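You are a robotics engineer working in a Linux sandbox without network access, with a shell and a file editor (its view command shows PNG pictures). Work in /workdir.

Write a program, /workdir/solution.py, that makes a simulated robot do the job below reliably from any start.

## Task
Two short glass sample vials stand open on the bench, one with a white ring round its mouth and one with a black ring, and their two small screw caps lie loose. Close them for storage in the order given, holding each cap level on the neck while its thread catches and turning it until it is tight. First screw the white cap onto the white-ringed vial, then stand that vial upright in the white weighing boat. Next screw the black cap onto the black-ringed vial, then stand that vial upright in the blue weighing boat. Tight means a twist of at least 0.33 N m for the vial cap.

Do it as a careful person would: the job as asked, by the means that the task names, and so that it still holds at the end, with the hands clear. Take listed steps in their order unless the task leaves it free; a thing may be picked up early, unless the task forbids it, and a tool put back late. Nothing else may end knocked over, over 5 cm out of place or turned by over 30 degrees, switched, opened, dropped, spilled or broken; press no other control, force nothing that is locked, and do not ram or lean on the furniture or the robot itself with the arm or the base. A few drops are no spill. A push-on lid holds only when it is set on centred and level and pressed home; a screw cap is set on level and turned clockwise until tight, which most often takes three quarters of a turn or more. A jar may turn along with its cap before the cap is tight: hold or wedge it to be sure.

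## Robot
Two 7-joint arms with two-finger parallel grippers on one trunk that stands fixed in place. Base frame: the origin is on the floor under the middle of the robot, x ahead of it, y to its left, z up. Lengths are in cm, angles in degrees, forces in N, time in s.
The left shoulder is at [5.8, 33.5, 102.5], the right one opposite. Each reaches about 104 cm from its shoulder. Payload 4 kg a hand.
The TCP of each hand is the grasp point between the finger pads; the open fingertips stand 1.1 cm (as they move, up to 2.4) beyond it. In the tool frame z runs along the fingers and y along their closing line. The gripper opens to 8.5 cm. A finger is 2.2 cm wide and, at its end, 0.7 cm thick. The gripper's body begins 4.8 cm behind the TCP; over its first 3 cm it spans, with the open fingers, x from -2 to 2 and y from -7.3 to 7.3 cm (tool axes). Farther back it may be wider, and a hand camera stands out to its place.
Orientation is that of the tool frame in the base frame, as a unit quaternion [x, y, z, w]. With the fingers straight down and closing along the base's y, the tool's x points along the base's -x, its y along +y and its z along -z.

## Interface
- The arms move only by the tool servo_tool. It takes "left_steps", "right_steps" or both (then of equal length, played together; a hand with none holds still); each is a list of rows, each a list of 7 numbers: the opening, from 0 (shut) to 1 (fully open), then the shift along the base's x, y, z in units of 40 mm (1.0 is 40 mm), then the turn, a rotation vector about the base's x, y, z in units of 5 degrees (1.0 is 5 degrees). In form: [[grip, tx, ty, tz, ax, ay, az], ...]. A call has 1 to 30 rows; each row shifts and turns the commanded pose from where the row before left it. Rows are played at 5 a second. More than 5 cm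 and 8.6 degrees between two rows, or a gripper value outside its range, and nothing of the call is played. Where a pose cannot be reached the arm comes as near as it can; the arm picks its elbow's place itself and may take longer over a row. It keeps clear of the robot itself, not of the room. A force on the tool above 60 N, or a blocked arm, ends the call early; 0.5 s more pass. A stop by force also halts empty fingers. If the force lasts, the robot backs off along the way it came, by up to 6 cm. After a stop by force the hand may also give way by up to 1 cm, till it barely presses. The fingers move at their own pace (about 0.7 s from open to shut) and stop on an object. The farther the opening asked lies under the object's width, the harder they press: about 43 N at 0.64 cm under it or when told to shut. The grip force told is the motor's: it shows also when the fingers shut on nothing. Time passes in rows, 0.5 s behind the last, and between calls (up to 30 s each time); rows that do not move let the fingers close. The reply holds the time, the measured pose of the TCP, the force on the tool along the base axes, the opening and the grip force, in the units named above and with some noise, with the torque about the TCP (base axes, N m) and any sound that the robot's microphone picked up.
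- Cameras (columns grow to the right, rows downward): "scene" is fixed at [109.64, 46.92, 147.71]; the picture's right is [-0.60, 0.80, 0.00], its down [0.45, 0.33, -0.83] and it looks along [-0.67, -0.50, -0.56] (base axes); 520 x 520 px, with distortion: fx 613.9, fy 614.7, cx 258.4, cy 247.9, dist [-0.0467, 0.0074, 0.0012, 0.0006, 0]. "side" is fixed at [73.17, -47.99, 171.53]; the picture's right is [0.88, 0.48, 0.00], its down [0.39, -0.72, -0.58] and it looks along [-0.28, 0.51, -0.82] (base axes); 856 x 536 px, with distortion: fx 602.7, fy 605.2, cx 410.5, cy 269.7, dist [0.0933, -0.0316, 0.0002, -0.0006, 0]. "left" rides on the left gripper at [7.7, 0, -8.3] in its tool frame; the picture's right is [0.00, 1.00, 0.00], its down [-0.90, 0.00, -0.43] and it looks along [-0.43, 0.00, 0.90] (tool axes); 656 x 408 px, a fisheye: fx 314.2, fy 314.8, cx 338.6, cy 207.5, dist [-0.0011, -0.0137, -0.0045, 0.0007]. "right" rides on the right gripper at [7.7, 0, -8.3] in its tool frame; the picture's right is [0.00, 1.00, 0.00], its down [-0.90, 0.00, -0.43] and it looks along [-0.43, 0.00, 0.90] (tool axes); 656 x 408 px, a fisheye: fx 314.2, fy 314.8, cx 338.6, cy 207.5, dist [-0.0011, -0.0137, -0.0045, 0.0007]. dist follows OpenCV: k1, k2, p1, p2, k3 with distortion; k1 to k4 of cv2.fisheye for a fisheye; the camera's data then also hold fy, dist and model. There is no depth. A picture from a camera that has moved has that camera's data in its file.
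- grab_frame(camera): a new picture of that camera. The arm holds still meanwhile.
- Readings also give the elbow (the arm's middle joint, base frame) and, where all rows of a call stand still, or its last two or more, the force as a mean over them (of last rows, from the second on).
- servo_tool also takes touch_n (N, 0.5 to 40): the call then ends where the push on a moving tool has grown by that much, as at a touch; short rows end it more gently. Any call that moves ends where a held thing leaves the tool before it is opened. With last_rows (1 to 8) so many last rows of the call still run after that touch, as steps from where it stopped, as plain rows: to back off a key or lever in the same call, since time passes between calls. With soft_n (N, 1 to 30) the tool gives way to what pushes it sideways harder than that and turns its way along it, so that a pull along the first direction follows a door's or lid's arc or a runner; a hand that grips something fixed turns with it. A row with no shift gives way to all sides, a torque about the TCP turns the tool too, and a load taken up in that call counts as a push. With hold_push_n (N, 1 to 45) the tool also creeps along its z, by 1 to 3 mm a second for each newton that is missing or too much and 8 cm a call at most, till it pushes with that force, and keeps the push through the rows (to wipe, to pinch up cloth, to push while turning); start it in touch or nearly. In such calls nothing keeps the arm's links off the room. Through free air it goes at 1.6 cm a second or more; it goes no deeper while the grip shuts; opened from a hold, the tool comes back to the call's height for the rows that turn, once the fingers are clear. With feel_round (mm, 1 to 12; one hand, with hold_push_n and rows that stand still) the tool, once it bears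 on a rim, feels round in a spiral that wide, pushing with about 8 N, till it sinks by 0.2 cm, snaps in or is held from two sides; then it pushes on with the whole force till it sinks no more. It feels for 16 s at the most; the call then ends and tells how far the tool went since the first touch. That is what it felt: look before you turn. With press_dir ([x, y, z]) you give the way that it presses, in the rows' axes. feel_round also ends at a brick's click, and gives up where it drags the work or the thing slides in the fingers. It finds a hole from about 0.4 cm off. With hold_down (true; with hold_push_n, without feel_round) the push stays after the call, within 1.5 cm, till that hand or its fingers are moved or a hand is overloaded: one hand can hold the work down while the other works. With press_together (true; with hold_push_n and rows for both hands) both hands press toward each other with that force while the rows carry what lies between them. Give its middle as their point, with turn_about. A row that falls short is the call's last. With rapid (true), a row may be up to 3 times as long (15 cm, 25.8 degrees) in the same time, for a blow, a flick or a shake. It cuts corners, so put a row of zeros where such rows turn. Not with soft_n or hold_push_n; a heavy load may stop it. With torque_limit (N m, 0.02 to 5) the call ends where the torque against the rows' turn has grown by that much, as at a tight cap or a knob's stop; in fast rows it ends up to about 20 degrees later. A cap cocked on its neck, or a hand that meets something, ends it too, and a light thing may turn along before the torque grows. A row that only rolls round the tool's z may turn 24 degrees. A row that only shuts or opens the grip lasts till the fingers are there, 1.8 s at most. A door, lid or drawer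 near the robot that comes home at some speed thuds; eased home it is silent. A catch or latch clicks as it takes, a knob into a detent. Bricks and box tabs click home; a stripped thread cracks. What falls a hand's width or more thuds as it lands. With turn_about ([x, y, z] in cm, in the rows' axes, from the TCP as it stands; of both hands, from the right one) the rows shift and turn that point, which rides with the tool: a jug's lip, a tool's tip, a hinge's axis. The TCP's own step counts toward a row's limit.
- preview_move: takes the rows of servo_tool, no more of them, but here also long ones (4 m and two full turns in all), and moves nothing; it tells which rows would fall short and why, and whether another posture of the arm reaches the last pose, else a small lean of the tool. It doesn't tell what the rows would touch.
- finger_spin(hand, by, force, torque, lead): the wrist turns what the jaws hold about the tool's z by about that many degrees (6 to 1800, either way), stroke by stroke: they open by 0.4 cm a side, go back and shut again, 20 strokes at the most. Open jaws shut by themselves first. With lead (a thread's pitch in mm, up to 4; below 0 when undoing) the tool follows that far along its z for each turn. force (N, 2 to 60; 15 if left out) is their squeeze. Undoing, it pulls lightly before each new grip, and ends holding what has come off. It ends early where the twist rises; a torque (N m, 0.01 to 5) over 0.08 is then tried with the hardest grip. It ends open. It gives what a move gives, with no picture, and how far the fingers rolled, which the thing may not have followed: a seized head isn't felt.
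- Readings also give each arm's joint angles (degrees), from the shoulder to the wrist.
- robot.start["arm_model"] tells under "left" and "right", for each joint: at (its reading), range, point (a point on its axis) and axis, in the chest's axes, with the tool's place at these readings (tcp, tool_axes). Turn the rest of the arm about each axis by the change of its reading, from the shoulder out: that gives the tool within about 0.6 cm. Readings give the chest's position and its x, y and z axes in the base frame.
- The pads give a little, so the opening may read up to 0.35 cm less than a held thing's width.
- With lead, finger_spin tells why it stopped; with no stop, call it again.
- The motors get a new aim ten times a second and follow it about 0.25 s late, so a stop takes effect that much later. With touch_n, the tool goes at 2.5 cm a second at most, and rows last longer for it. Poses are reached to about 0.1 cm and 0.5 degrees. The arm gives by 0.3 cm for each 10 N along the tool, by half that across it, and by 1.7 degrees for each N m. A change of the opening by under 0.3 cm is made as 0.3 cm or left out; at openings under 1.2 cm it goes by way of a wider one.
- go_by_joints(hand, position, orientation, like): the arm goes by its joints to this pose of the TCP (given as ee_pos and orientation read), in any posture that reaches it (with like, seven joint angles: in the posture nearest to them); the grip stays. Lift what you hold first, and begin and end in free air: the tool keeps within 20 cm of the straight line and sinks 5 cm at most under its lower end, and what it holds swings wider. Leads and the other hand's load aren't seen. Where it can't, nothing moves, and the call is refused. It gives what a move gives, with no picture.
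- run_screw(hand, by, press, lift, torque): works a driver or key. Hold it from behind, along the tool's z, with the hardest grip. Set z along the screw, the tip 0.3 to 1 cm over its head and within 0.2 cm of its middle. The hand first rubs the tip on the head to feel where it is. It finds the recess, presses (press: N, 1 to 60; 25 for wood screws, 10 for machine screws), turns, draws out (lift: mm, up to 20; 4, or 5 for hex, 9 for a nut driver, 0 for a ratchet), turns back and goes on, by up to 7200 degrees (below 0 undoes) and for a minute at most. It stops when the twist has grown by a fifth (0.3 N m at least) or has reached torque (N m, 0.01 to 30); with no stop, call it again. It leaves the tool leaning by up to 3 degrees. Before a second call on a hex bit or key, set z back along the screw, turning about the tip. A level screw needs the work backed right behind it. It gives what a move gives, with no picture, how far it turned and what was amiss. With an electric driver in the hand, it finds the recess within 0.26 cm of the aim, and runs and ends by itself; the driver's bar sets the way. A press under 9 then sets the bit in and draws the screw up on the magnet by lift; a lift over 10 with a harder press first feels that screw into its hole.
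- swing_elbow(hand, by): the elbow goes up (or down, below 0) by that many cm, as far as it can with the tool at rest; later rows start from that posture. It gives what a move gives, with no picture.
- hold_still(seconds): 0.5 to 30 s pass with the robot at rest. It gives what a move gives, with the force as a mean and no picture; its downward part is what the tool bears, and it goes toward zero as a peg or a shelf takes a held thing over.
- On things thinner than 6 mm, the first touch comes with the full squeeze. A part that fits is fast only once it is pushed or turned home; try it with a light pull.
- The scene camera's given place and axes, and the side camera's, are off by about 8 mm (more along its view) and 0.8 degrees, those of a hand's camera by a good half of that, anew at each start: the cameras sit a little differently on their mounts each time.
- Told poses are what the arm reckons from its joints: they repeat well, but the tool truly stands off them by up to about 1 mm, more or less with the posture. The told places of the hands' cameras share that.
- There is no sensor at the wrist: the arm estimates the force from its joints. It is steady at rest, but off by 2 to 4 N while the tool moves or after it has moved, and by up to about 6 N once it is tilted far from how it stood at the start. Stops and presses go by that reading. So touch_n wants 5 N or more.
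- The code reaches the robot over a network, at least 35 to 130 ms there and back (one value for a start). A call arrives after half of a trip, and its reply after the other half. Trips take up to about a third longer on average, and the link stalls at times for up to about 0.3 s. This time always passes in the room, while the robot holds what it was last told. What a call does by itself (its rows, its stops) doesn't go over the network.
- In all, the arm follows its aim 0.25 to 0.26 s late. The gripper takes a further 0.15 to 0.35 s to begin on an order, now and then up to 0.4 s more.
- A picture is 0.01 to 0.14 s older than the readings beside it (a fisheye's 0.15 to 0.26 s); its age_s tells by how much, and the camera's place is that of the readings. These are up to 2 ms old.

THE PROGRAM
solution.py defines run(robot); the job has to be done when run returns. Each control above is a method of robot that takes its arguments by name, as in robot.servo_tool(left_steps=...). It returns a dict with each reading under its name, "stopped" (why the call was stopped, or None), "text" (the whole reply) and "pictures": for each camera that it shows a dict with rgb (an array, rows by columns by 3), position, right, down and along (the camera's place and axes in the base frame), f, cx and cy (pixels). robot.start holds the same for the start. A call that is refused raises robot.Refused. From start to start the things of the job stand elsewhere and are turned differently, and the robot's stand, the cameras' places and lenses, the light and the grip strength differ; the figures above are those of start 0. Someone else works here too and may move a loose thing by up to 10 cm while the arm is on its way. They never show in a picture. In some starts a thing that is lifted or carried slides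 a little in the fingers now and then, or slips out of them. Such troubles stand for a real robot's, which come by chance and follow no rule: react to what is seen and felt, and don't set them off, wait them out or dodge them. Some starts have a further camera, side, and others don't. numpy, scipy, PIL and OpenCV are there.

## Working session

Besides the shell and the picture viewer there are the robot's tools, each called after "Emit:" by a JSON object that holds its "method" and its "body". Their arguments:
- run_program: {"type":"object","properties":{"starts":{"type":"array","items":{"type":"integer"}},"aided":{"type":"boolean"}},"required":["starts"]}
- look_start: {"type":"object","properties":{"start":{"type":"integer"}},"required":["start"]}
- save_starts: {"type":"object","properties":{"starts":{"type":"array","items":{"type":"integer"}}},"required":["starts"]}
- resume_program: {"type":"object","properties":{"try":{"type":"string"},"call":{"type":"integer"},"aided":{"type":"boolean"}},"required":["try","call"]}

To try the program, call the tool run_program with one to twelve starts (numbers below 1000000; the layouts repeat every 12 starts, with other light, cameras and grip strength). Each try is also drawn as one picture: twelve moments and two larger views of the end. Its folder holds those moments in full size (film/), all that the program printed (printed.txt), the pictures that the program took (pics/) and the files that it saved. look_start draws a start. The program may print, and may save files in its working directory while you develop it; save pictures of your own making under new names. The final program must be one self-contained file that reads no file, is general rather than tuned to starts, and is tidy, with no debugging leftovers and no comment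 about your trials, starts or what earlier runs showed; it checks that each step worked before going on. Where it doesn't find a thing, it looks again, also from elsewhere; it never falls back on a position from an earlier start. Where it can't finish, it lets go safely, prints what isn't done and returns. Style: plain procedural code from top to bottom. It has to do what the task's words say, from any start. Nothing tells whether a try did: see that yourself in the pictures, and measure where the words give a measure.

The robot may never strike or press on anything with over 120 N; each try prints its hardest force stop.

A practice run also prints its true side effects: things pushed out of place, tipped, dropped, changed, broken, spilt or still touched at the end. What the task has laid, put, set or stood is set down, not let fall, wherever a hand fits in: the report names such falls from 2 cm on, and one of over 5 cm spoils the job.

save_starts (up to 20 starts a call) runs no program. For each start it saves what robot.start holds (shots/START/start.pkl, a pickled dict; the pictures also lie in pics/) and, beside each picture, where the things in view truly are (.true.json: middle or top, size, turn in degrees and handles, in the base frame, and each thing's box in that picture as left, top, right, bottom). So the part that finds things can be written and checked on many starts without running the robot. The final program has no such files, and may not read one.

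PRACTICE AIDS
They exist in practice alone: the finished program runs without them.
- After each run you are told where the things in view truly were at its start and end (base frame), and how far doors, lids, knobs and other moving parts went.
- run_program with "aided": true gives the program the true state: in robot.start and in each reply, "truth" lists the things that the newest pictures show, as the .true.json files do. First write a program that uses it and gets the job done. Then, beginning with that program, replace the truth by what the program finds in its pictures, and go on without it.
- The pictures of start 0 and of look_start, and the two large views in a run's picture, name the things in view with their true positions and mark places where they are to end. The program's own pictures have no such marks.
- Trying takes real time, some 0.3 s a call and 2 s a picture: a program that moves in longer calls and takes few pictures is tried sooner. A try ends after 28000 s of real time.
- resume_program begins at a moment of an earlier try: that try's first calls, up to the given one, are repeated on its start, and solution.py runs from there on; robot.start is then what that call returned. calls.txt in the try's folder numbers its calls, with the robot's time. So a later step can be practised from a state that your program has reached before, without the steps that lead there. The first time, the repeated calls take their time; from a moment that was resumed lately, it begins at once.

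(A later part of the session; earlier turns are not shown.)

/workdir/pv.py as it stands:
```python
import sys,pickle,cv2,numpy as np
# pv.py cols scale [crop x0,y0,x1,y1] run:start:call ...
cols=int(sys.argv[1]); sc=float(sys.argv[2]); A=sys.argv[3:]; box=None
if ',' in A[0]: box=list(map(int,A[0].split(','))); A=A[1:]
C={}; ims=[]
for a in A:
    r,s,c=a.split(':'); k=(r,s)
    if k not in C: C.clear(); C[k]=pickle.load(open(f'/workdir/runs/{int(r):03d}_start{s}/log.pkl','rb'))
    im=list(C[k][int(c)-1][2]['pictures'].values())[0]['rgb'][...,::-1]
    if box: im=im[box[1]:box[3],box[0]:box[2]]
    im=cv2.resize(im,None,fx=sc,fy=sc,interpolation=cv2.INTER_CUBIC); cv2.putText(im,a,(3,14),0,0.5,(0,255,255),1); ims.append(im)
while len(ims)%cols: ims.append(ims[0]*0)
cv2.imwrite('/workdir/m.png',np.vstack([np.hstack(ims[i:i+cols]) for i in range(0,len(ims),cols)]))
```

View /workdir/m.png

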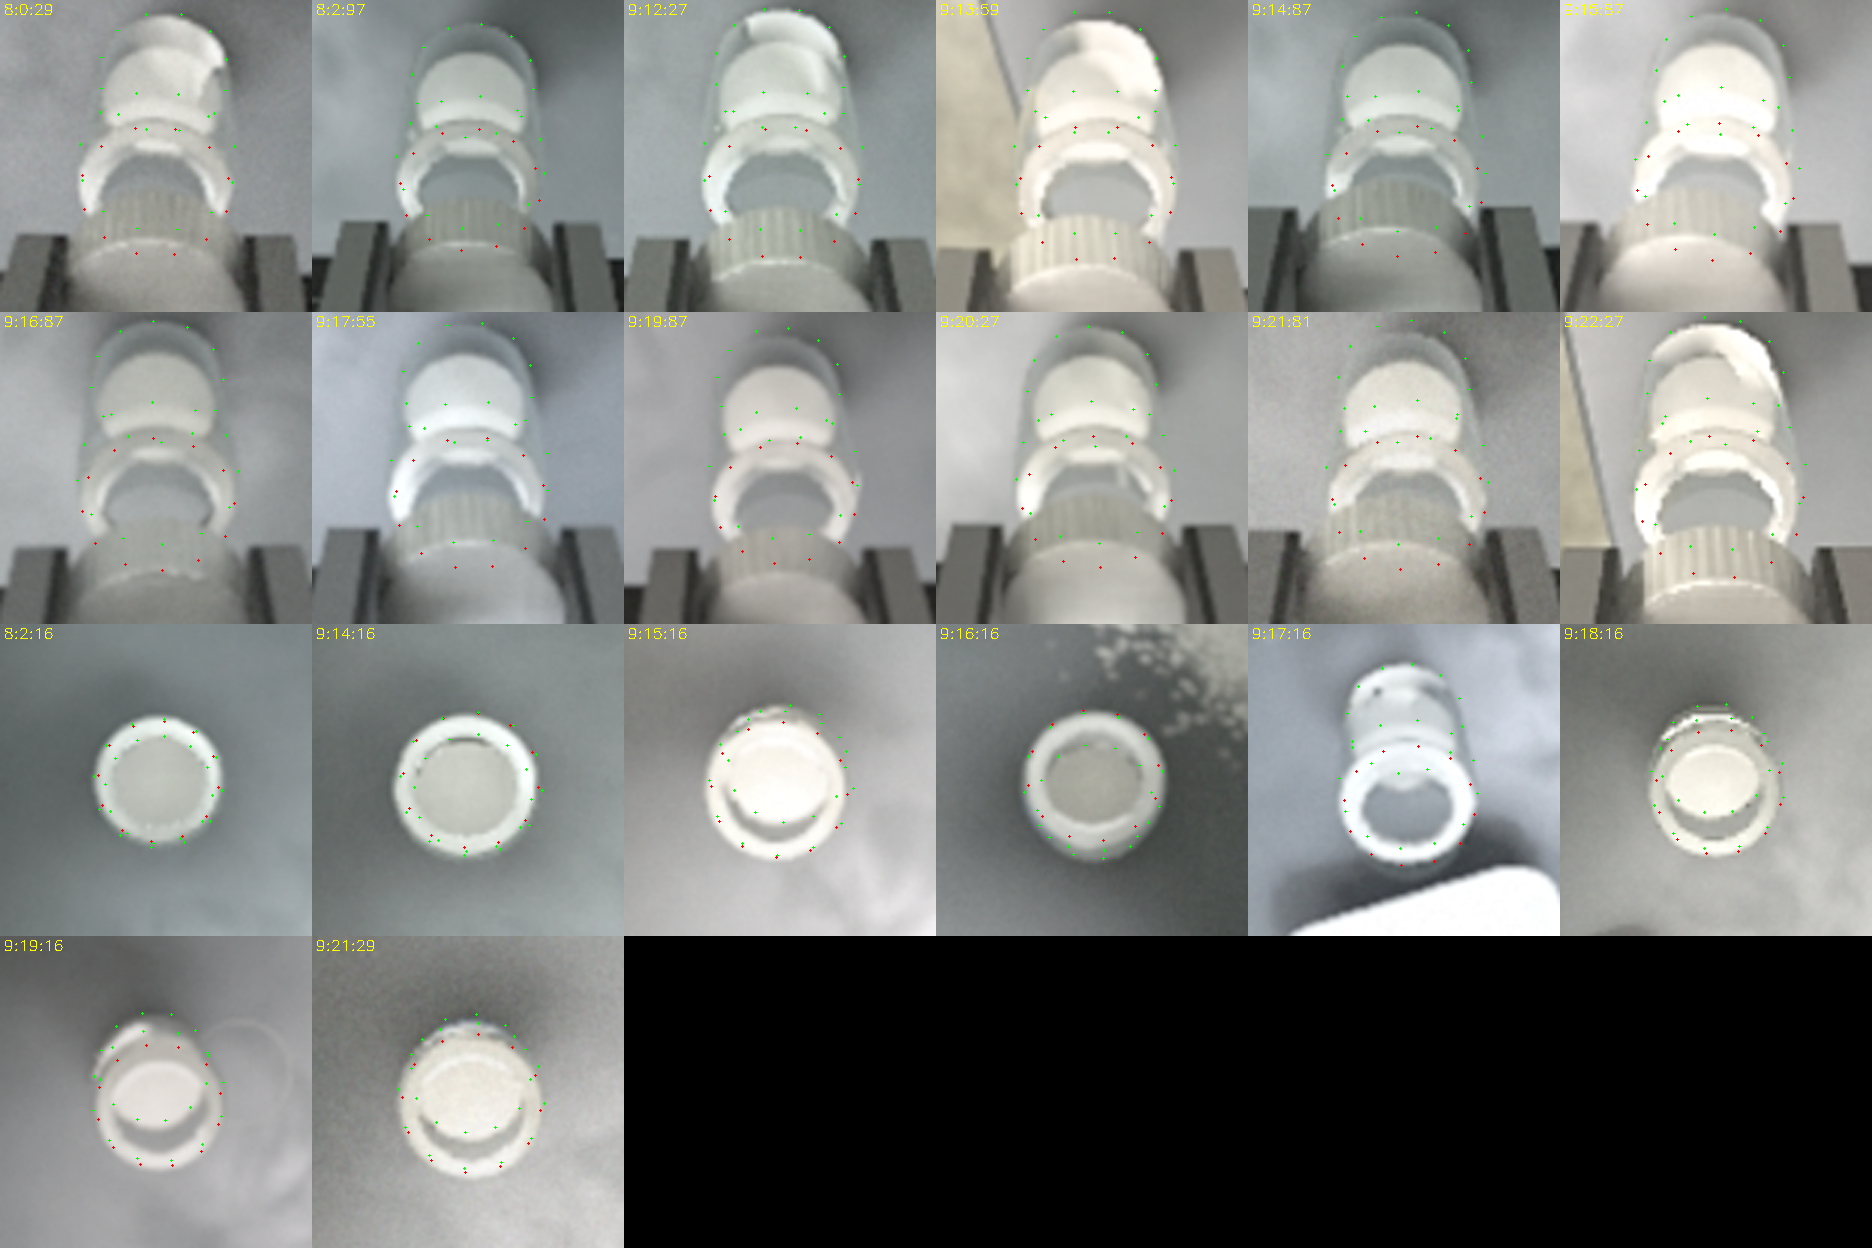

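```bash
cd /workdir && python3 pv.py 3 0.9 10:27:193 10:33:177 10:33:207 10:33:250 10:33:280 10:33:188; cat src/10_head.py src/20_hand.py
```

```text
"""Screw the caps onto two sample vials and stand each vial in its weighing boat.

The hand cameras find the things by their outlines. For each vial one hand holds the glass from the
side while the other sets the cap on from above and turns it tight; then the vial is carried to its
boat. The bench is surveyed after every step, and what is seen decides the next one.
Lengths are in cm and angles in degrees, in the base frame unless the tool frame is named.
"""
import itertools
import math
from types import SimpleNamespace

import cv2
import numpy as np
from scipy.ndimage import map_coordinates, maximum_filter1d
from scipy.optimize import minimize
from scipy.spatial.transform import Rotation

# The robot.
SIDES = {'left': 1, 'right': -1}
OTHER = {'left': 'right', 'right': 'left'}
SHOULDERS = {'left': np.array([6.0, 33.0, 102.5]), 'right': np.array([6.0, -33.0, 102.5])}
HAND_LENGTH = 31.0                  # from the wrist's middle to the TCP
ARM_REACH = (33.0, 70.5)            # from the shoulder to the wrist's middle
FULL_OPENING = 8.54
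PAD_HALF_WIDTH = 1.1
CAMERA_PLACE = np.array([7.7, 0.0, -8.3])
CAMERA_AXES = np.array([[0.0, 1.0, 0.0], [-0.9026, 0.0, -0.4305], [-0.4305, 0.0, 0.9026]])

# The things; heights are counted from a thing's foot.
ORDER = (('white', 'white boat'), ('black', 'blue boat'))
VIAL_RADIUS, VIAL_HEIGHT = 1.35, 6.0
RING_RADII, RING_HEIGHTS = (0.93, 1.21), (4.6, 4.75)
CAP_RADIUS, CAP_HEIGHT = 1.2, 1.2
CLOSED_HEIGHT = 6.3
BOAT_HALF_WIDTH, BOAT_HEIGHT = 3.45, 2.0
LEAST_SCORES = {'vial': 0.18, 'closed': 0.16, 'cap': 0.27, 'boat': 0.25}

# The work.
USUAL_BENCH_HEIGHT = 88.0           # a first guess; the true height is measured
TRAVEL_HEIGHT = 17.0                # of the TCP over the bench
HOLDING_TILT = 70
SEATED_HEIGHT = 5.4                 # of the cap's rim when it rests on the thread's start
HOVER = 4.5                         # the cap waits this far over its seat, so that the camera sees the whole ring
THREAD_PITCH = 0.4
STROKE, TURN_STEP = 60, 6
MOST_STEPS, MOST_SETBACKS = 25, 4   # steps in all, setbacks in a row

UP = np.array([0.0, 0.0, 1.0])


# ---------------------------------------------------------------- the hand's shape

def tip_length(width):
    """How far the fingertips stand beyond the TCP at this opening."""
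    return math.sqrt(5.75 ** 2 - (3.7 - (FULL_OPENING - width) / 2) ** 2) - 3.25


def hand_parts(width):
    """The hand as box-shaped clouds of points in the tool frame; the six finger parts come first."""
    half, tip = width / 2, tip_length(width)
    fingers = [(-1.1, 1.1, half, half + 1.4, tip - 3.75, tip),
               (-2.0, 2.0, half, half + 3.2, tip - 5.8, tip - 3.75),
               (-2.0, 2.0, 0.0, max(6.2, half + 3.2), -9.5, tip - 5.8)]
    boxes = fingers + [(x0, x1, -y1, -y0, z0, z1) for x0, x1, y0, y1, z0, z1 in fingers]
    boxes += [(-3.75, 3.75, -4.3, 4.3, -15.0, -7.8), (-4.7, 4.7, -4.7, 4.7, -34.0, -15.0),
              (3.5, 10.0, -2.5, 2.5, -12.0, -7.0), (4.0, 8.5, -4.6, 4.6, -20.0, -15.0)]
    parts = []
    for box in boxes:
        ticks = [np.linspace(low, high, 2 + int((high - low) / 2.1)) for low, high in zip(box[::2], box[1::2])]
        parts.append(np.array(list(itertools.product(*ticks))))
    return parts
```

```bash
cd /workdir && cat src/30_vision.py src/35_find.py
```

```text
# ---------------------------------------------------------------- seeing

def to_pixels(picture, points):
    """Pixel positions, through the fisheye, of points given in the camera's axes."""
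    off_axis = np.hypot(points[..., 0], points[..., 1]) + 1e-9
    angle = np.arctan2(off_axis, points[..., 2])
    scale = angle * np.polyval([*picture['dist'][::-1], 1.0], angle ** 2) / off_axis
    return np.stack([picture['cx'] + picture['f'] * scale * points[..., 0],
                     picture['cy'] + picture['fy'] * scale * points[..., 1]], axis=-1)


def log_colours(picture):
    return np.log(picture['rgb'].astype(np.float32) + 12)


def fit_mount(pictures):
    """The camera's true place and axes in the tool frame, from the edges of the fully open pads."""
    grey = cv2.GaussianBlur(np.mean([log_colours(p).mean(axis=2) for p in pictures], axis=0), (0, 0), 1.0)
    slopes = np.gradient(grey)[::-1]
    edges = []
    for y in (-FULL_OPENING / 2, FULL_OPENING / 2):
        edges += [((side * PAD_HALF_WIDTH, y, z), (0, 0, 1), (side, 0, 0))
                  for side in (-1, 1) for z in np.linspace(-2.3, 0.7, 10)]
        edges += [((x, y, tip_length(FULL_OPENING)), (1, 0, 0), (0, 0, 1)) for x in np.linspace(-0.7, 0.7, 10)]
    points, along, outward = np.array(edges).transpose(1, 0, 2)

    def pixels(tool_points, axes=CAMERA_AXES):
        return to_pixels(pictures[0], (tool_points - CAMERA_PLACE) @ axes.T)

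    normals = (pixels(points + 0.01 * along) - pixels(points))[:, ::-1] * [1, -1]
    normals *= np.sum((pixels(points + 0.01 * outward) - pixels(points)) * normals, axis=1, keepdims=True)
    normals /= np.linalg.norm(normals, axis=1, keepdims=True)

    def agreement(uv):
        rise = sum(map_coordinates(slopes[k], [uv[..., 1], uv[..., 0]], order=1) * normals[:, k] for k in (0, 1))
        return np.mean(np.sign(rise) * np.sqrt(np.abs(rise) + 1e-3), axis=-1)

    def turned(x):
        return Rotation.from_rotvec(x[3:], degrees=True).apply(CAMERA_AXES)

    def cost(x):
        return 0.0025 * np.sum(x[3:] ** 2) - agreement(pixels(points - x[:3], turned(x)))

    shifts = np.array(list(itertools.product(np.arange(-1.8, 1.81, 0.1), repeat=3)))
    guess = np.r_[shifts[np.argmax(agreement(pixels(points - shifts[:, None])))], 0, 0, 0]
    simplex = guess + np.vstack([np.zeros(6), np.diag([0.04] * 3 + [0.3] * 3)])
    best = minimize(cost, guess, method='Nelder-Mead', options={'initial_simplex': simplex, 'xatol': 1e-3}).x
    return CAMERA_PLACE + best[:3], turned(best)


def make_view(job, picture, reading, hand):
    """A picture with its camera's corrected pose, and with the hands and the lens's rim blanked out."""
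    tool = np.array([picture['right'], picture['down'], picture['along']]).T @ CAMERA_AXES
    origin = np.array(reading[hand + '_ee_pos']) + tool @ job.mount[hand][0]
    axes = job.mount[hand][1] @ tool.T
    rows, columns = np.indices(picture['rgb'].shape[:2])
    hidden = (np.hypot(columns - picture['cx'], rows - picture['cy']) > 0.98 * picture['f']).astype(np.uint8)
    for name in SIDES:
        parts = hand_parts(reading[name + '_width'])
        for part in parts[:6] if name == hand else parts:
            points = Rotation.from_quat(reading[name + '_orientation']).apply(part) + reading[name + '_ee_pos']
            if name != hand:
                points = points[points[:, 2] > job.bench + VIAL_HEIGHT]
            points = (points - origin) @ axes.T
            if np.sum(points[:, 2] > 1) > 2:
                outline = cv2.convexHull(to_pixels(picture, points[points[:, 2] > 1]).astype(np.int32))
                cv2.fillConvexPoly(hidden, outline, 1)
    colours = cv2.GaussianBlur(log_colours(picture), (0, 0), 0.6)
    colours[cv2.dilate(hidden, np.ones((5, 5), np.uint8)) > 0] = np.nan
    red, green, blue = cv2.split(colours)
    grey = (red + green + blue) / 3
    channels = {'white': grey + 1.3 * (red - blue), 'black': -grey, 'blue': blue - red}
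    return SimpleNamespace(picture=picture, origin=origin, axes=axes, channels=channels)


def flatten(view, colour, grid, level):
    """How strongly the view shows that colour at a grid of places on a level plane."""
    points = np.dstack([grid, np.full(grid.shape[:2], level)])
    uv = to_pixels(view.picture, (points - view.origin) @ view.axes.T).astype(np.float32)
    return cv2.remap(view.channels[colour], uv, None, cv2.INTER_LINEAR, borderValue=np.nan)


def make_grid(centre, half_size, step):
    xs, ys = (c + step * np.arange(-round(h / step), round(h / step) + 1)
              for c, h in zip(centre, np.broadcast_to(half_size, 2)))
    return np.dstack(np.meshgrid(xs, ys)).astype(np.float32)


def circle(radius, sign, near, far):
    """Edge points of a round outline: offset, the way the colour grows, height if near and if far."""
    ways = [np.float32([math.cos(a), math.sin(a)]) for a in np.arange(16) * math.pi / 8]
    return [(radius * way, -sign * way, near, far) for way in ways]


def square(yaw):
    ways = [np.float32([math.cos(a), math.sin(a)]) for a in math.radians(yaw) + np.arange(4) * math.pi / 2]
    return [(BOAT_HALF_WIDTH * way + along * beside, -way, BOAT_HEIGHT, BOAT_HEIGHT)
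            for way, beside in zip(ways, ways[1:] + ways[:1]) for along in (-2.1, -0.7, 0.7, 2.1)]


def outlines(name):
    """The outlines that a thing may show, as lists of edge points."""
    colour, kind = name.split()
    if kind == 'boat':
        return [square(yaw) for yaw in range(0, 90, 10)]
    if kind == 'vial':
        (inner, outer), (low, high) = RING_RADII, RING_HEIGHTS
        return [circle(outer, 1, low, high) + circle(inner, -1, high, low)]
    top, bottom = (CAP_HEIGHT, 0.0) if kind == 'cap' else (CLOSED_HEIGHT, RING_HEIGHTS[0])
    if colour == 'white':
        return [circle(CAP_RADIUS, 1, top, top)]
    return [circle(CAP_RADIUS, 1, bottom, top) + circle(CAP_RADIUS - 0.05, -1, top, None)]


def match(view, name, grid, foot):
    """For each place of the grid: how well the view shows that thing there, and how much of it it sees.

    An edge counts by how well it lies along the outline, and only a little by its contrast.
    """
    step = float(grid[0, 1, 0] - grid[0, 0, 0])
    shapes = outlines(name)
    level = shapes[0][0][3]
    margin = round((5.0 if 'boat' in name else 3.0) / step)
    wide = make_grid(grid.mean(axis=(0, 1)), (np.array(grid.shape[1::-1]) // 2 + margin) * step, step)
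    image = cv2.GaussianBlur(flatten(view, name.split()[0], wide, foot + level), (5, 5), 0.8)
    drop = view.origin[2] - foot - level
    pixel = max(drop / view.picture['f'], step)
    slope = np.dstack(np.gradient(image, step / pixel)[::-1]).astype(np.float32)
    slope /= (np.sum(slope ** 2, axis=2, keepdims=True) + 1e-4) ** 0.45
    parallax = ((grid - view.origin[:2]) / drop).astype(np.float32)
    cells = (grid - wide[0, 0]) / step
    scores, shares = [], []
    for edges in shapes:
        total, seen, count = 0.0, 0.0, 0.0
        for offset, way, near, far in edges:
            is_far = parallax @ offset > 0
            wanted = ~is_far if far is None else 1.0
            rise = np.where(is_far, np.float32((far or near) - level), np.float32(near - level))
            where = cells + (offset + rise[..., None] * parallax) / step
            edge = cv2.remap(slope, where, None, cv2.INTER_LINEAR, borderValue=(np.nan,) * 2)
            across, along = edge @ way, edge[..., 0] * way[1] - edge[..., 1] * way[0]
            total = total + np.nan_to_num(across * np.maximum(across, -0.4 * across) - 0.6 * along ** 2) * wanted
            seen, count = seen + np.isfinite(across) * wanted, count + wanted
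        scores.append(total / np.maximum(seen, 0.6 * count))
        shares.append(seen / count)
    return np.max(scores, axis=0), np.mean(shares, axis=0)


def locate(views, name, centre, half_size, foot, taken=(), last=None):
    """The place within a window where the views together best show a thing, and how well they do.

    Places taken by other things are passed over; the place where it was last seen is favoured.
    """
    coarse = 0.3 if 'boat' in name else 0.15
    for step, half in ((coarse, half_size), (coarse / 5, 2 * coarse)):
        grid = make_grid(centre, half, step)
        total, weights = 0.0, 0.0
        for view in views:
            score, share = match(view, name, grid, foot)
            slant = np.linalg.norm(grid - view.origin[:2], axis=2) / (view.origin[2] - foot)
            weight = share * np.exp(-slant ** 2) if len(views) > 1 else 6.0
            total, weights = total + weight * score, weights + weight
        score = total / (weights + 0.3)
        for place in taken:
            score[np.linalg.norm(grid - place, axis=2) < 2.0] *= 0.3
        favour = 0.12 * (np.linalg.norm(grid - last, axis=2) < 1.2) if last is not None and step == coarse else 0.0
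        best = np.unravel_index(np.argmax(score + favour), score.shape)
        centre = grid[best].astype(float)
    return centre, float(score[best])


def least_score(name):
    return LEAST_SCORES[name.split()[1]]


def bench_height(views, places, guess):
    """The height of the bench at which the single views agree on where these things are."""
    shifts, slants = [], []
    for name, place in places.items():
        level = guess + outlines(name)[0][0][3]
        seen = [(view, *locate([view], name, place, 4.0, guess)) for view in views
                if np.linalg.norm(view.origin[:2] - place) < 1.1 * (view.origin[2] - level)]
        seen = [(found, (found - view.origin[:2]) / (view.origin[2] - level))
                for view, found, score in seen if score > least_score(name)]
        if len(seen) > 1:
            shift, slant = (np.array(seen) - np.mean(seen, axis=0)).transpose(1, 0, 2)
            shifts += list(shift.ravel())
            slants += list(slant.ravel())
    return guess + np.dot(shifts, slants) / (np.dot(slants, slants) + 1e-3)


def front_edge(views, bench):
    """The x of the bench's front edge, where its colour gives way to the floor's."""
    grid = make_grid((60.0, 0.0), (18.0, 45.0), 0.2)
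    change = 0.0
    for colour, weight in (('blue', 1.0), ('black', 0.3)):
        strips = np.vstack([flatten(view, colour, grid, bench)[np.abs(grid[:, 0, 1] - view.origin[1]) < 25]
                            for view in views])
        steps = np.ma.masked_invalid(strips[:, 4:] - strips[:, :-4])
        change = change + weight * np.abs(np.ma.median(steps, axis=0).filled(0)) * (steps.count(axis=0) > 200)
    return float(grid[0, 2 + np.argmax(np.convolve(change, np.ones(3), 'same')), 0])
```

```bash
cd /workdir && cat src/40_motion.py src/50_plan.py
```

```text
# ---------------------------------------------------------------- moving

class Setback(Exception):
    """A step did not work; the hands are cleared and the bench is surveyed again."""


def lean(azimuth, tilt):
    """The tool pointing down and tilted toward an azimuth, its camera on that side, its closing line level."""
    return Rotation.from_euler('xyz', [180, -tilt, azimuth], degrees=True)


def heading(hand, place):
    way = np.asarray(place)[:2] - SHOULDERS[hand][:2]
    return math.degrees(math.atan2(way[1], way[0]))


def wrist_bend(hand, position, rotation, spare=0.0):
    """How far the tool points below the forearm's line with the elbow up; NaN if out of reach."""
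    along = rotation.apply(UP)
    wrist = position - HAND_LENGTH * along - SHOULDERS[hand]
    span, out = np.linalg.norm(wrist), np.linalg.norm(wrist[:2])
    if not ARM_REACH[0] + spare < span < ARM_REACH[1] - spare:
        return math.nan
    forearm = math.atan2(wrist[2], out) - math.acos((31.4 ** 2 + span ** 2 - 42.1 ** 2) / (2 * 31.4 * span))
    return math.degrees(forearm - math.atan2(along[2], along[:2] @ wrist[:2] / out))


def pose(job, hand):
    return np.array(job.reading[hand + '_ee_pos']), Rotation.from_quat(job.reading[hand + '_orientation'])


def play(job, paths, step=2.5, rest=1, **options):
    """Lead hands through lists of poses, in rows of at most a step, then rest for some rows. True if stopped."""
    rows = {}
    for hand, path in paths.items():
        rows[hand] = []
        for (start, was), (goal, turned) in zip([job.aim[hand]] + path, path):
            shift, turn = goal - start, (turned * was.inv()).as_rotvec(degrees=True)
            count = max(1, math.ceil(np.linalg.norm(shift) / step), math.ceil(np.linalg.norm(turn) / 7))
            rows[hand] += [[*(shift / count / 4).tolist(), *(turn / count / 5).tolist()]] * count
    length = max(map(len, rows.values())) + rest
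    rows = {hand: [[job.opening[hand] / FULL_OPENING, *motion] for motion in (motions + [[0] * 6] * length)[:length]]
            for hand, motions in rows.items()}
    for first in range(0, length, 30):
        job.reading = job.robot.servo_tool(**{hand + '_steps': rows[hand][first:first + 30] for hand in rows},
                                           **options)
        if job.reading['stopped']:
            break
    for hand, path in paths.items():
        if job.reading['stopped']:
            job.aim[hand] = pose(job, hand)
        elif path:
            job.aim[hand] = path[-1]
        name = job.held[hand]
        if name and (job.reading[hand + '_width'] < 1.5 or 'left the tool' in str(job.reading['stopped'])):
            job.held[hand] = None
            raise Setback(f'the {name} slipped out of the fingers')
    return bool(job.reading['stopped'])


def move(job, hand, path, **options):
    """Lead a hand through a list of poses and check that it got to the last."""
    if play(job, {hand: path}, **options):
        raise Setback(f'the {hand} hand was stopped: {job.reading["stopped"]}')
    if np.linalg.norm(pose(job, hand)[0] - path[-1][0]) > 1.0:
        job.aim[hand] = pose(job, hand)
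        raise Setback(f'the {hand} hand cannot reach its place')


def touch(job, hand, goal, step=0.15):
    """Move slowly toward a position until something is felt. Tells whether it was."""
    start, rotation = job.aim[hand]
    felt = play(job, {hand: [(goal, rotation)]}, step=step, touch_n=6)
    if felt:
        way = goal - start
        job.aim[hand] = (start + way * (way @ (pose(job, hand)[0] - start)) / (way @ way), rotation)
    return felt


def set_fingers(job, hand, opening):
    job.opening[hand] = opening
    play(job, {hand: []}, rest=3)
    return job.reading[hand + '_width']


def let_go(job, hand):
    job.held[hand] = None
    if job.opening[hand] == 0:
        set_fingers(job, hand, max(job.reading[hand + '_width'], 2 * CAP_RADIUS) + 1.1)


def travel(job, hand, position, azimuth, tilt):
    """Take an empty hand through free air to a pose, into the posture with the elbow up."""
    rotation = lean(azimuth, tilt)
    way = heading(hand, position - HAND_LENGTH * rotation.apply(UP))
    bend = np.nan_to_num(wrist_bend(hand, position, rotation))
    like = [-SIDES[hand] * way, 35, 0, 85, 0, bend, -SIDES[hand] * (azimuth - way)]
    try:
        job.reading = job.robot.go_by_joints(hand=hand, position=position.tolist(),
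                                             orientation=rotation.as_quat().tolist(), like=[float(q) for q in like])
        job.aim[hand] = (position, rotation)
    except job.robot.Refused:
        move(job, hand, [(position, rotation)])
    if np.linalg.norm(pose(job, hand)[0] - position) > 1.0:
        job.aim[hand] = pose(job, hand)
        raise Setback(f'the {hand} hand did not get through')


def withdraw(job, hand):
    """Draw an open hand back along its fingers and up, and take it to its own side."""
    position, rotation = job.aim[hand]
    if position[2] < job.bench + TRAVEL_HEIGHT - 2:
        back = position - 7 * rotation.apply(UP)
        move(job, hand, [(back, rotation), (raised(job, hand, back, rotation), rotation)])
    park = np.array([50.0, 42.0 * SIDES[hand], job.bench + 24])
    if np.linalg.norm(position - park) > 3:
        travel(job, hand, park, 0, 20)


def raised(job, hand, position, rotation):
    """The position at travelling height over a given one, drawn in as far as the arm's reach demands."""
    position = np.array([*position[:2], max(position[2], job.bench + TRAVEL_HEIGHT)])
    inward = (SHOULDERS[hand] - position) * [1, 1, 0] / 70
    while np.linalg.norm(position - HAND_LENGTH * rotation.apply(UP) - SHOULDERS[hand]) > ARM_REACH[1]:
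        position = position + inward
    return position


# ---------------------------------------------------------------- looking about

def grab(job, hand):
    return job.robot.grab_frame(camera=hand)['pictures'][hand], job.reading, hand


def survey_views(job, x):
    """Sweep both hands along the bench, calibrate their cameras and return what these saw."""
    shots = []
    for ys in ((40, -8), (24, -24), (8, -40)):
        goals = {hand: np.array([x, y, job.bench + 19]) for hand, y in zip(SIDES, ys)}
        job.opening = dict.fromkeys(SIDES, FULL_OPENING)
        for hand in () if shots else SIDES:
            travel(job, hand, goals[hand], 0, 30)
        play(job, {hand: [(goals[hand], lean(0, 30))] for hand in SIDES}, step=3.5, rest=2)
        shots += [grab(job, hand) for hand in SIDES]
    for hand in SIDES:
        job.pad_pictures[hand] += [picture for picture, _, camera in shots if camera == hand]
        job.mount[hand] = fit_mount(job.pad_pictures[hand])
        withdraw(job, hand)
    return [make_view(job, *shot) for shot in shots]


def find_things(job, views):
    """The places of those boats, vials and loose caps that the views show, and the names of the others."""
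    names = [boat for _, boat in ORDER] + [vial_name(job, colour) for colour, _ in ORDER]
    names += [colour + ' cap' for colour, _ in ORDER if colour not in job.closed]
    found = {}
    for name in names:
        taken = [place for other, place in found.items() if 'boat' not in other]
        place, score = locate(views, name, (job.edge + 17, 0), (17, 46), job.bench, taken, job.places.get(name))
        if score > least_score(name):
            found[name] = place
    return found, [name for name in names if name not in found]


def measure_bench(job, views):
    """Find the bench's height and front edge: roughly by the boats, then finely by all the things."""
    for _ in range(2):
        boats = {boat: locate(views, boat, (72, 0), (26, 48), job.bench)[0] for _, boat in ORDER}
        job.bench = bench_height(views, boats, job.bench)
    job.edge = front_edge(views, job.bench)
    job.bench = bench_height(views, find_things(job, views)[0], job.bench)


def survey(job):
    """Refresh the places of all things, looking from a second line if need be. Returns what was not seen."""
    views = []
    for x in (62.0, 71.0):
        views += survey_views(job, x)
        if job.edge is None:
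            measure_bench(job, views)
        found, missing = find_things(job, views)
        if not missing:
            break
    job.places.update(found)
    return missing


def vial_name(job, colour):
    return colour + (' closed' if colour in job.closed else ' vial')


def look(job, hand, name):
    """Refresh a thing's place with a hand's camera and return it. It must be near where it was thought to be."""
    views = [make_view(job, *grab(job, hand))]
    expected = job.places[name]
    taken = [place for other, place in job.places.items() if other != name and 'boat' not in other + name]
    place, score = locate(views, name, expected, 11.0, job.bench, taken, expected)
    if score < least_score(name):
        raise Setback(f'the {name} is not where it was seen')
    job.places[name] = place
    if np.linalg.norm(place - expected) > 1.5:
        raise Setback(f'the {name} has been moved')
    return place


# ---------------------------------------------------------------- planning

def bulk(name):
    """A thing's radius and height."""
    return {'vial': (VIAL_RADIUS, VIAL_HEIGHT), 'closed': (VIAL_RADIUS, CLOSED_HEIGHT),
            'cap': (CAP_RADIUS, CAP_HEIGHT), 'boat': (4.5, BOAT_HEIGHT)}[name.split()[1]]


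def opening_for(name):
    return 3.8 if 'cap' in name else 4.8


def obstacles(job, *ignored):
    """The other things as upright cylinders: x, y, radius and the height of the top."""
    found = [(*place, bulk(name)[0], job.bench + bulk(name)[1])
             for name, place in job.places.items() if name not in ignored]
    return np.array(found).reshape(-1, 4)


def room(points, cylinders):
    """The least distance, counted up to 3 cm, from these points to these cylinders."""
    aside = np.linalg.norm(points[:, None, :2] - cylinders[:, :2], axis=2) - cylinders[:, 2]
    return np.min(np.maximum(aside, (points[:, None, 2] - cylinders[:, 3]) * 2), initial=3.0)


def grip_position(job, name, place, rotation):
    """Where the TCP is when the fingers hold a thing that stands at this place."""
    along = rotation.apply(UP)
    slant = np.linalg.norm(along[:2])
    tip = np.array([*place, job.bench])
    if 'cap' in name:
        tip += 1.3 * along * [1, 1, 0] + (0.2 + PAD_HALF_WIDTH * slant) * UP
    else:
        tip += 1.3 * along + (2.3 if slant > 0.9 else 3.8) * UP
    return tip - tip_length(2 * bulk(name)[0]) * along


def best_azimuth(job, hand, name, place, tilt, ignored=(), spare=0.0):
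    """The cheapest way to come at a thing with this tilt, as (cost, azimuth); the cost is infinite for none."""
    cylinders = obstacles(job, name, *ignored)
    points = np.vstack(hand_parts(opening_for(name)))
    best = (math.inf, None)
    widest = 90 if tilt < 25 else 45 if tilt < 60 else 30
    wanted = (0, 30, -30)[job.setbacks % 3]         # after a setback, come from another side
    for cost, swing in sorted((abs(swing - wanted) / 60, swing) for swing in range(-widest, widest + 1, 15)):
        if cost >= best[0]:
            break
        azimuth = heading(hand, place) + swing
        rotation = lean(azimuth, tilt)
        stops = [grip_position(job, name, place, rotation) - back * rotation.apply(UP) for back in (0, 3, 6)]
        bends = np.array([wrist_bend(hand, stop, rotation, spare) for stop in stops[::2]])
        if np.all(bends * (1 if tilt < 60 else -1) > 10 + spare):
            free = room(np.vstack([rotation.apply(points) + stop for stop in stops]), cylinders)
            if free > 0.3 + spare / 2:
                best = min(best, (cost + max(0.0, 1.5 - free) * 2, azimuth))
    return best


def best_carry(job, name, goal, ignored=()):
    """The cheapest way to take a thing to a goal in one grip, as (cost, (hand, tilt, first and last azimuth))."""
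    best = (math.inf, None)
    for hand, tilt in itertools.product(SIDES, range(0, 55, 5)):
        if tilt / 20 < best[0]:
            (cost, first), (more, last) = (best_azimuth(job, hand, name, place, tilt, ignored)
                                           for place in (job.places[name], goal))
            if tilt / 20 + cost + more < best[0]:
                best = (tilt / 20 + cost + more, (hand, tilt, first, last))
    return best


def free_spots(job, name, near):
    """Bare places on the bench for a thing, those nearest to a given place first."""
    spots = make_grid((job.edge + 13, 0), (10, 40), 2.0).reshape(-1, 2).astype(float)
    cylinders = obstacles(job, name)
    gaps = np.linalg.norm(spots[:, None] - cylinders[:, :2], axis=2) - cylinders[:, 2]
    spots = spots[np.all(gaps > 4.0, axis=1)]
    return spots[np.argsort(np.linalg.norm(spots - near, axis=1) + 2 * np.maximum(0, job.edge + 7 - spots[:, 0]))]


def capping_at(job, colour, capper, place, spare):
    """How the other hand can hold a vial at this place for this one to close it, as (cost, azimuth)."""
    above = grip_position(job, colour + ' cap', place, lean(0, 0)) + (SEATED_HEIGHT + HOVER) * UP
    neck = np.array([[*place, job.bench + SEATED_HEIGHT]])
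    others = obstacles(job, colour + ' vial', colour + ' cap')
    if math.isnan(wrist_bend(capper, above, lean(0, 0), spare - 0.7)) or room(neck, others) < 3:
        return math.inf, None
    return best_azimuth(job, OTHER[capper], colour + ' vial', place, HOLDING_TILT, [colour + ' cap'], spare)


def plan_capping(job, colour):
    """Choose the hand that turns the cap, the place for it and the holding hand's azimuth."""
    vial, cap = job.places[colour + ' vial'], job.places[colour + ' cap']
    plans = []
    for capper in SIDES:
        staging = 0.0 if best_azimuth(job, capper, colour + ' cap', cap, 0)[0] < math.inf else 1.5
        spots = [(vial, 0.0)] + [(spot, 1.0) for spot in free_spots(job, colour + ' vial', vial)]
        found = 0
        for spot, moved in spots:
            cost, azimuth = capping_at(job, colour, capper, spot, moved)
            if azimuth is not None:
                cost += staging + 6 * moved + 0.1 * np.linalg.norm(spot - vial) + 0.04 * np.linalg.norm(spot - cap)
                plans.append((cost + 0.3 * moved * max(0.0, job.edge + 7 - spot[0]), capper, spot, azimuth))
                found += 1
            if found == 8:
                break
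    if not plans:
        raise Setback(f'there is no place where both hands reach the {colour} vial')
    return min(plans, key=lambda plan: plan[0])[1:]


def route(job, hand, name, goal, last_rotation):
    """Poses that carry a held thing low over the bench to above a goal, round or over what is in the way."""
    start, rotation = job.aim[hand]
    radius, cylinders = bulk(name)[0], obstacles(job, name)
    foot = np.array([(*offset, job.bench) for offset, *_ in circle(radius, 1, 0, 0)])
    load = rotation.inv().apply(foot - grip_position(job, name, (0, 0), rotation))
    points = np.vstack([*hand_parts(2 * radius), load])
    turn = (last_rotation * rotation.inv()).as_rotvec()
    way = goal - start
    across = np.cross(UP, way) / (np.linalg.norm(way) + 1e-6)
    best = (math.inf, None)
    for detour, part in [(0, 0.5), *itertools.product((4, -4, 8, -8, 12, -12), (0.25, 0.5, 0.75))]:
        corners = np.array([start, start + part * way + detour * across, goal])
        lengths = np.r_[0, np.cumsum(np.linalg.norm(np.diff(corners, axis=0), axis=1))] + [0, 1e-3, 2e-3]
        shares = np.linspace(0, 1, 2 + int(lengths[-1] / 1.5))
        path = [(np.array([np.interp(share * lengths[-1], lengths, axis) for axis in corners.T]),
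                 Rotation.from_rotvec(share * turn) * rotation) for share in shares]
        lifts = []
        for position, turned in path:
            placed = turned.apply(points) + position
            over = np.linalg.norm(placed[:, None, :2] - cylinders[:, :2], axis=2) < cylinders[:, 2] + 1.0
            lifts.append(np.max((cylinders[:, 3] + 1.2 - placed[:, None, 2]) * over, initial=0.8))
        lifts = maximum_filter1d(lifts, 3)
        path = [(position + lift * UP, turned) for (position, turned), lift in zip(path, lifts)]
        cost = lengths[-1] * np.mean(1 + lifts ** 2 / 2)
        cost += 1000 * sum(not wrist_bend(hand, *stop) > 5 for stop in path)
        cost += 1000 * (corners[1, 0] < min(start[0], goal[0], job.edge + 4) - 0.1)
        if cost < best[0]:
            best = (cost, path)
    return best[1]
```

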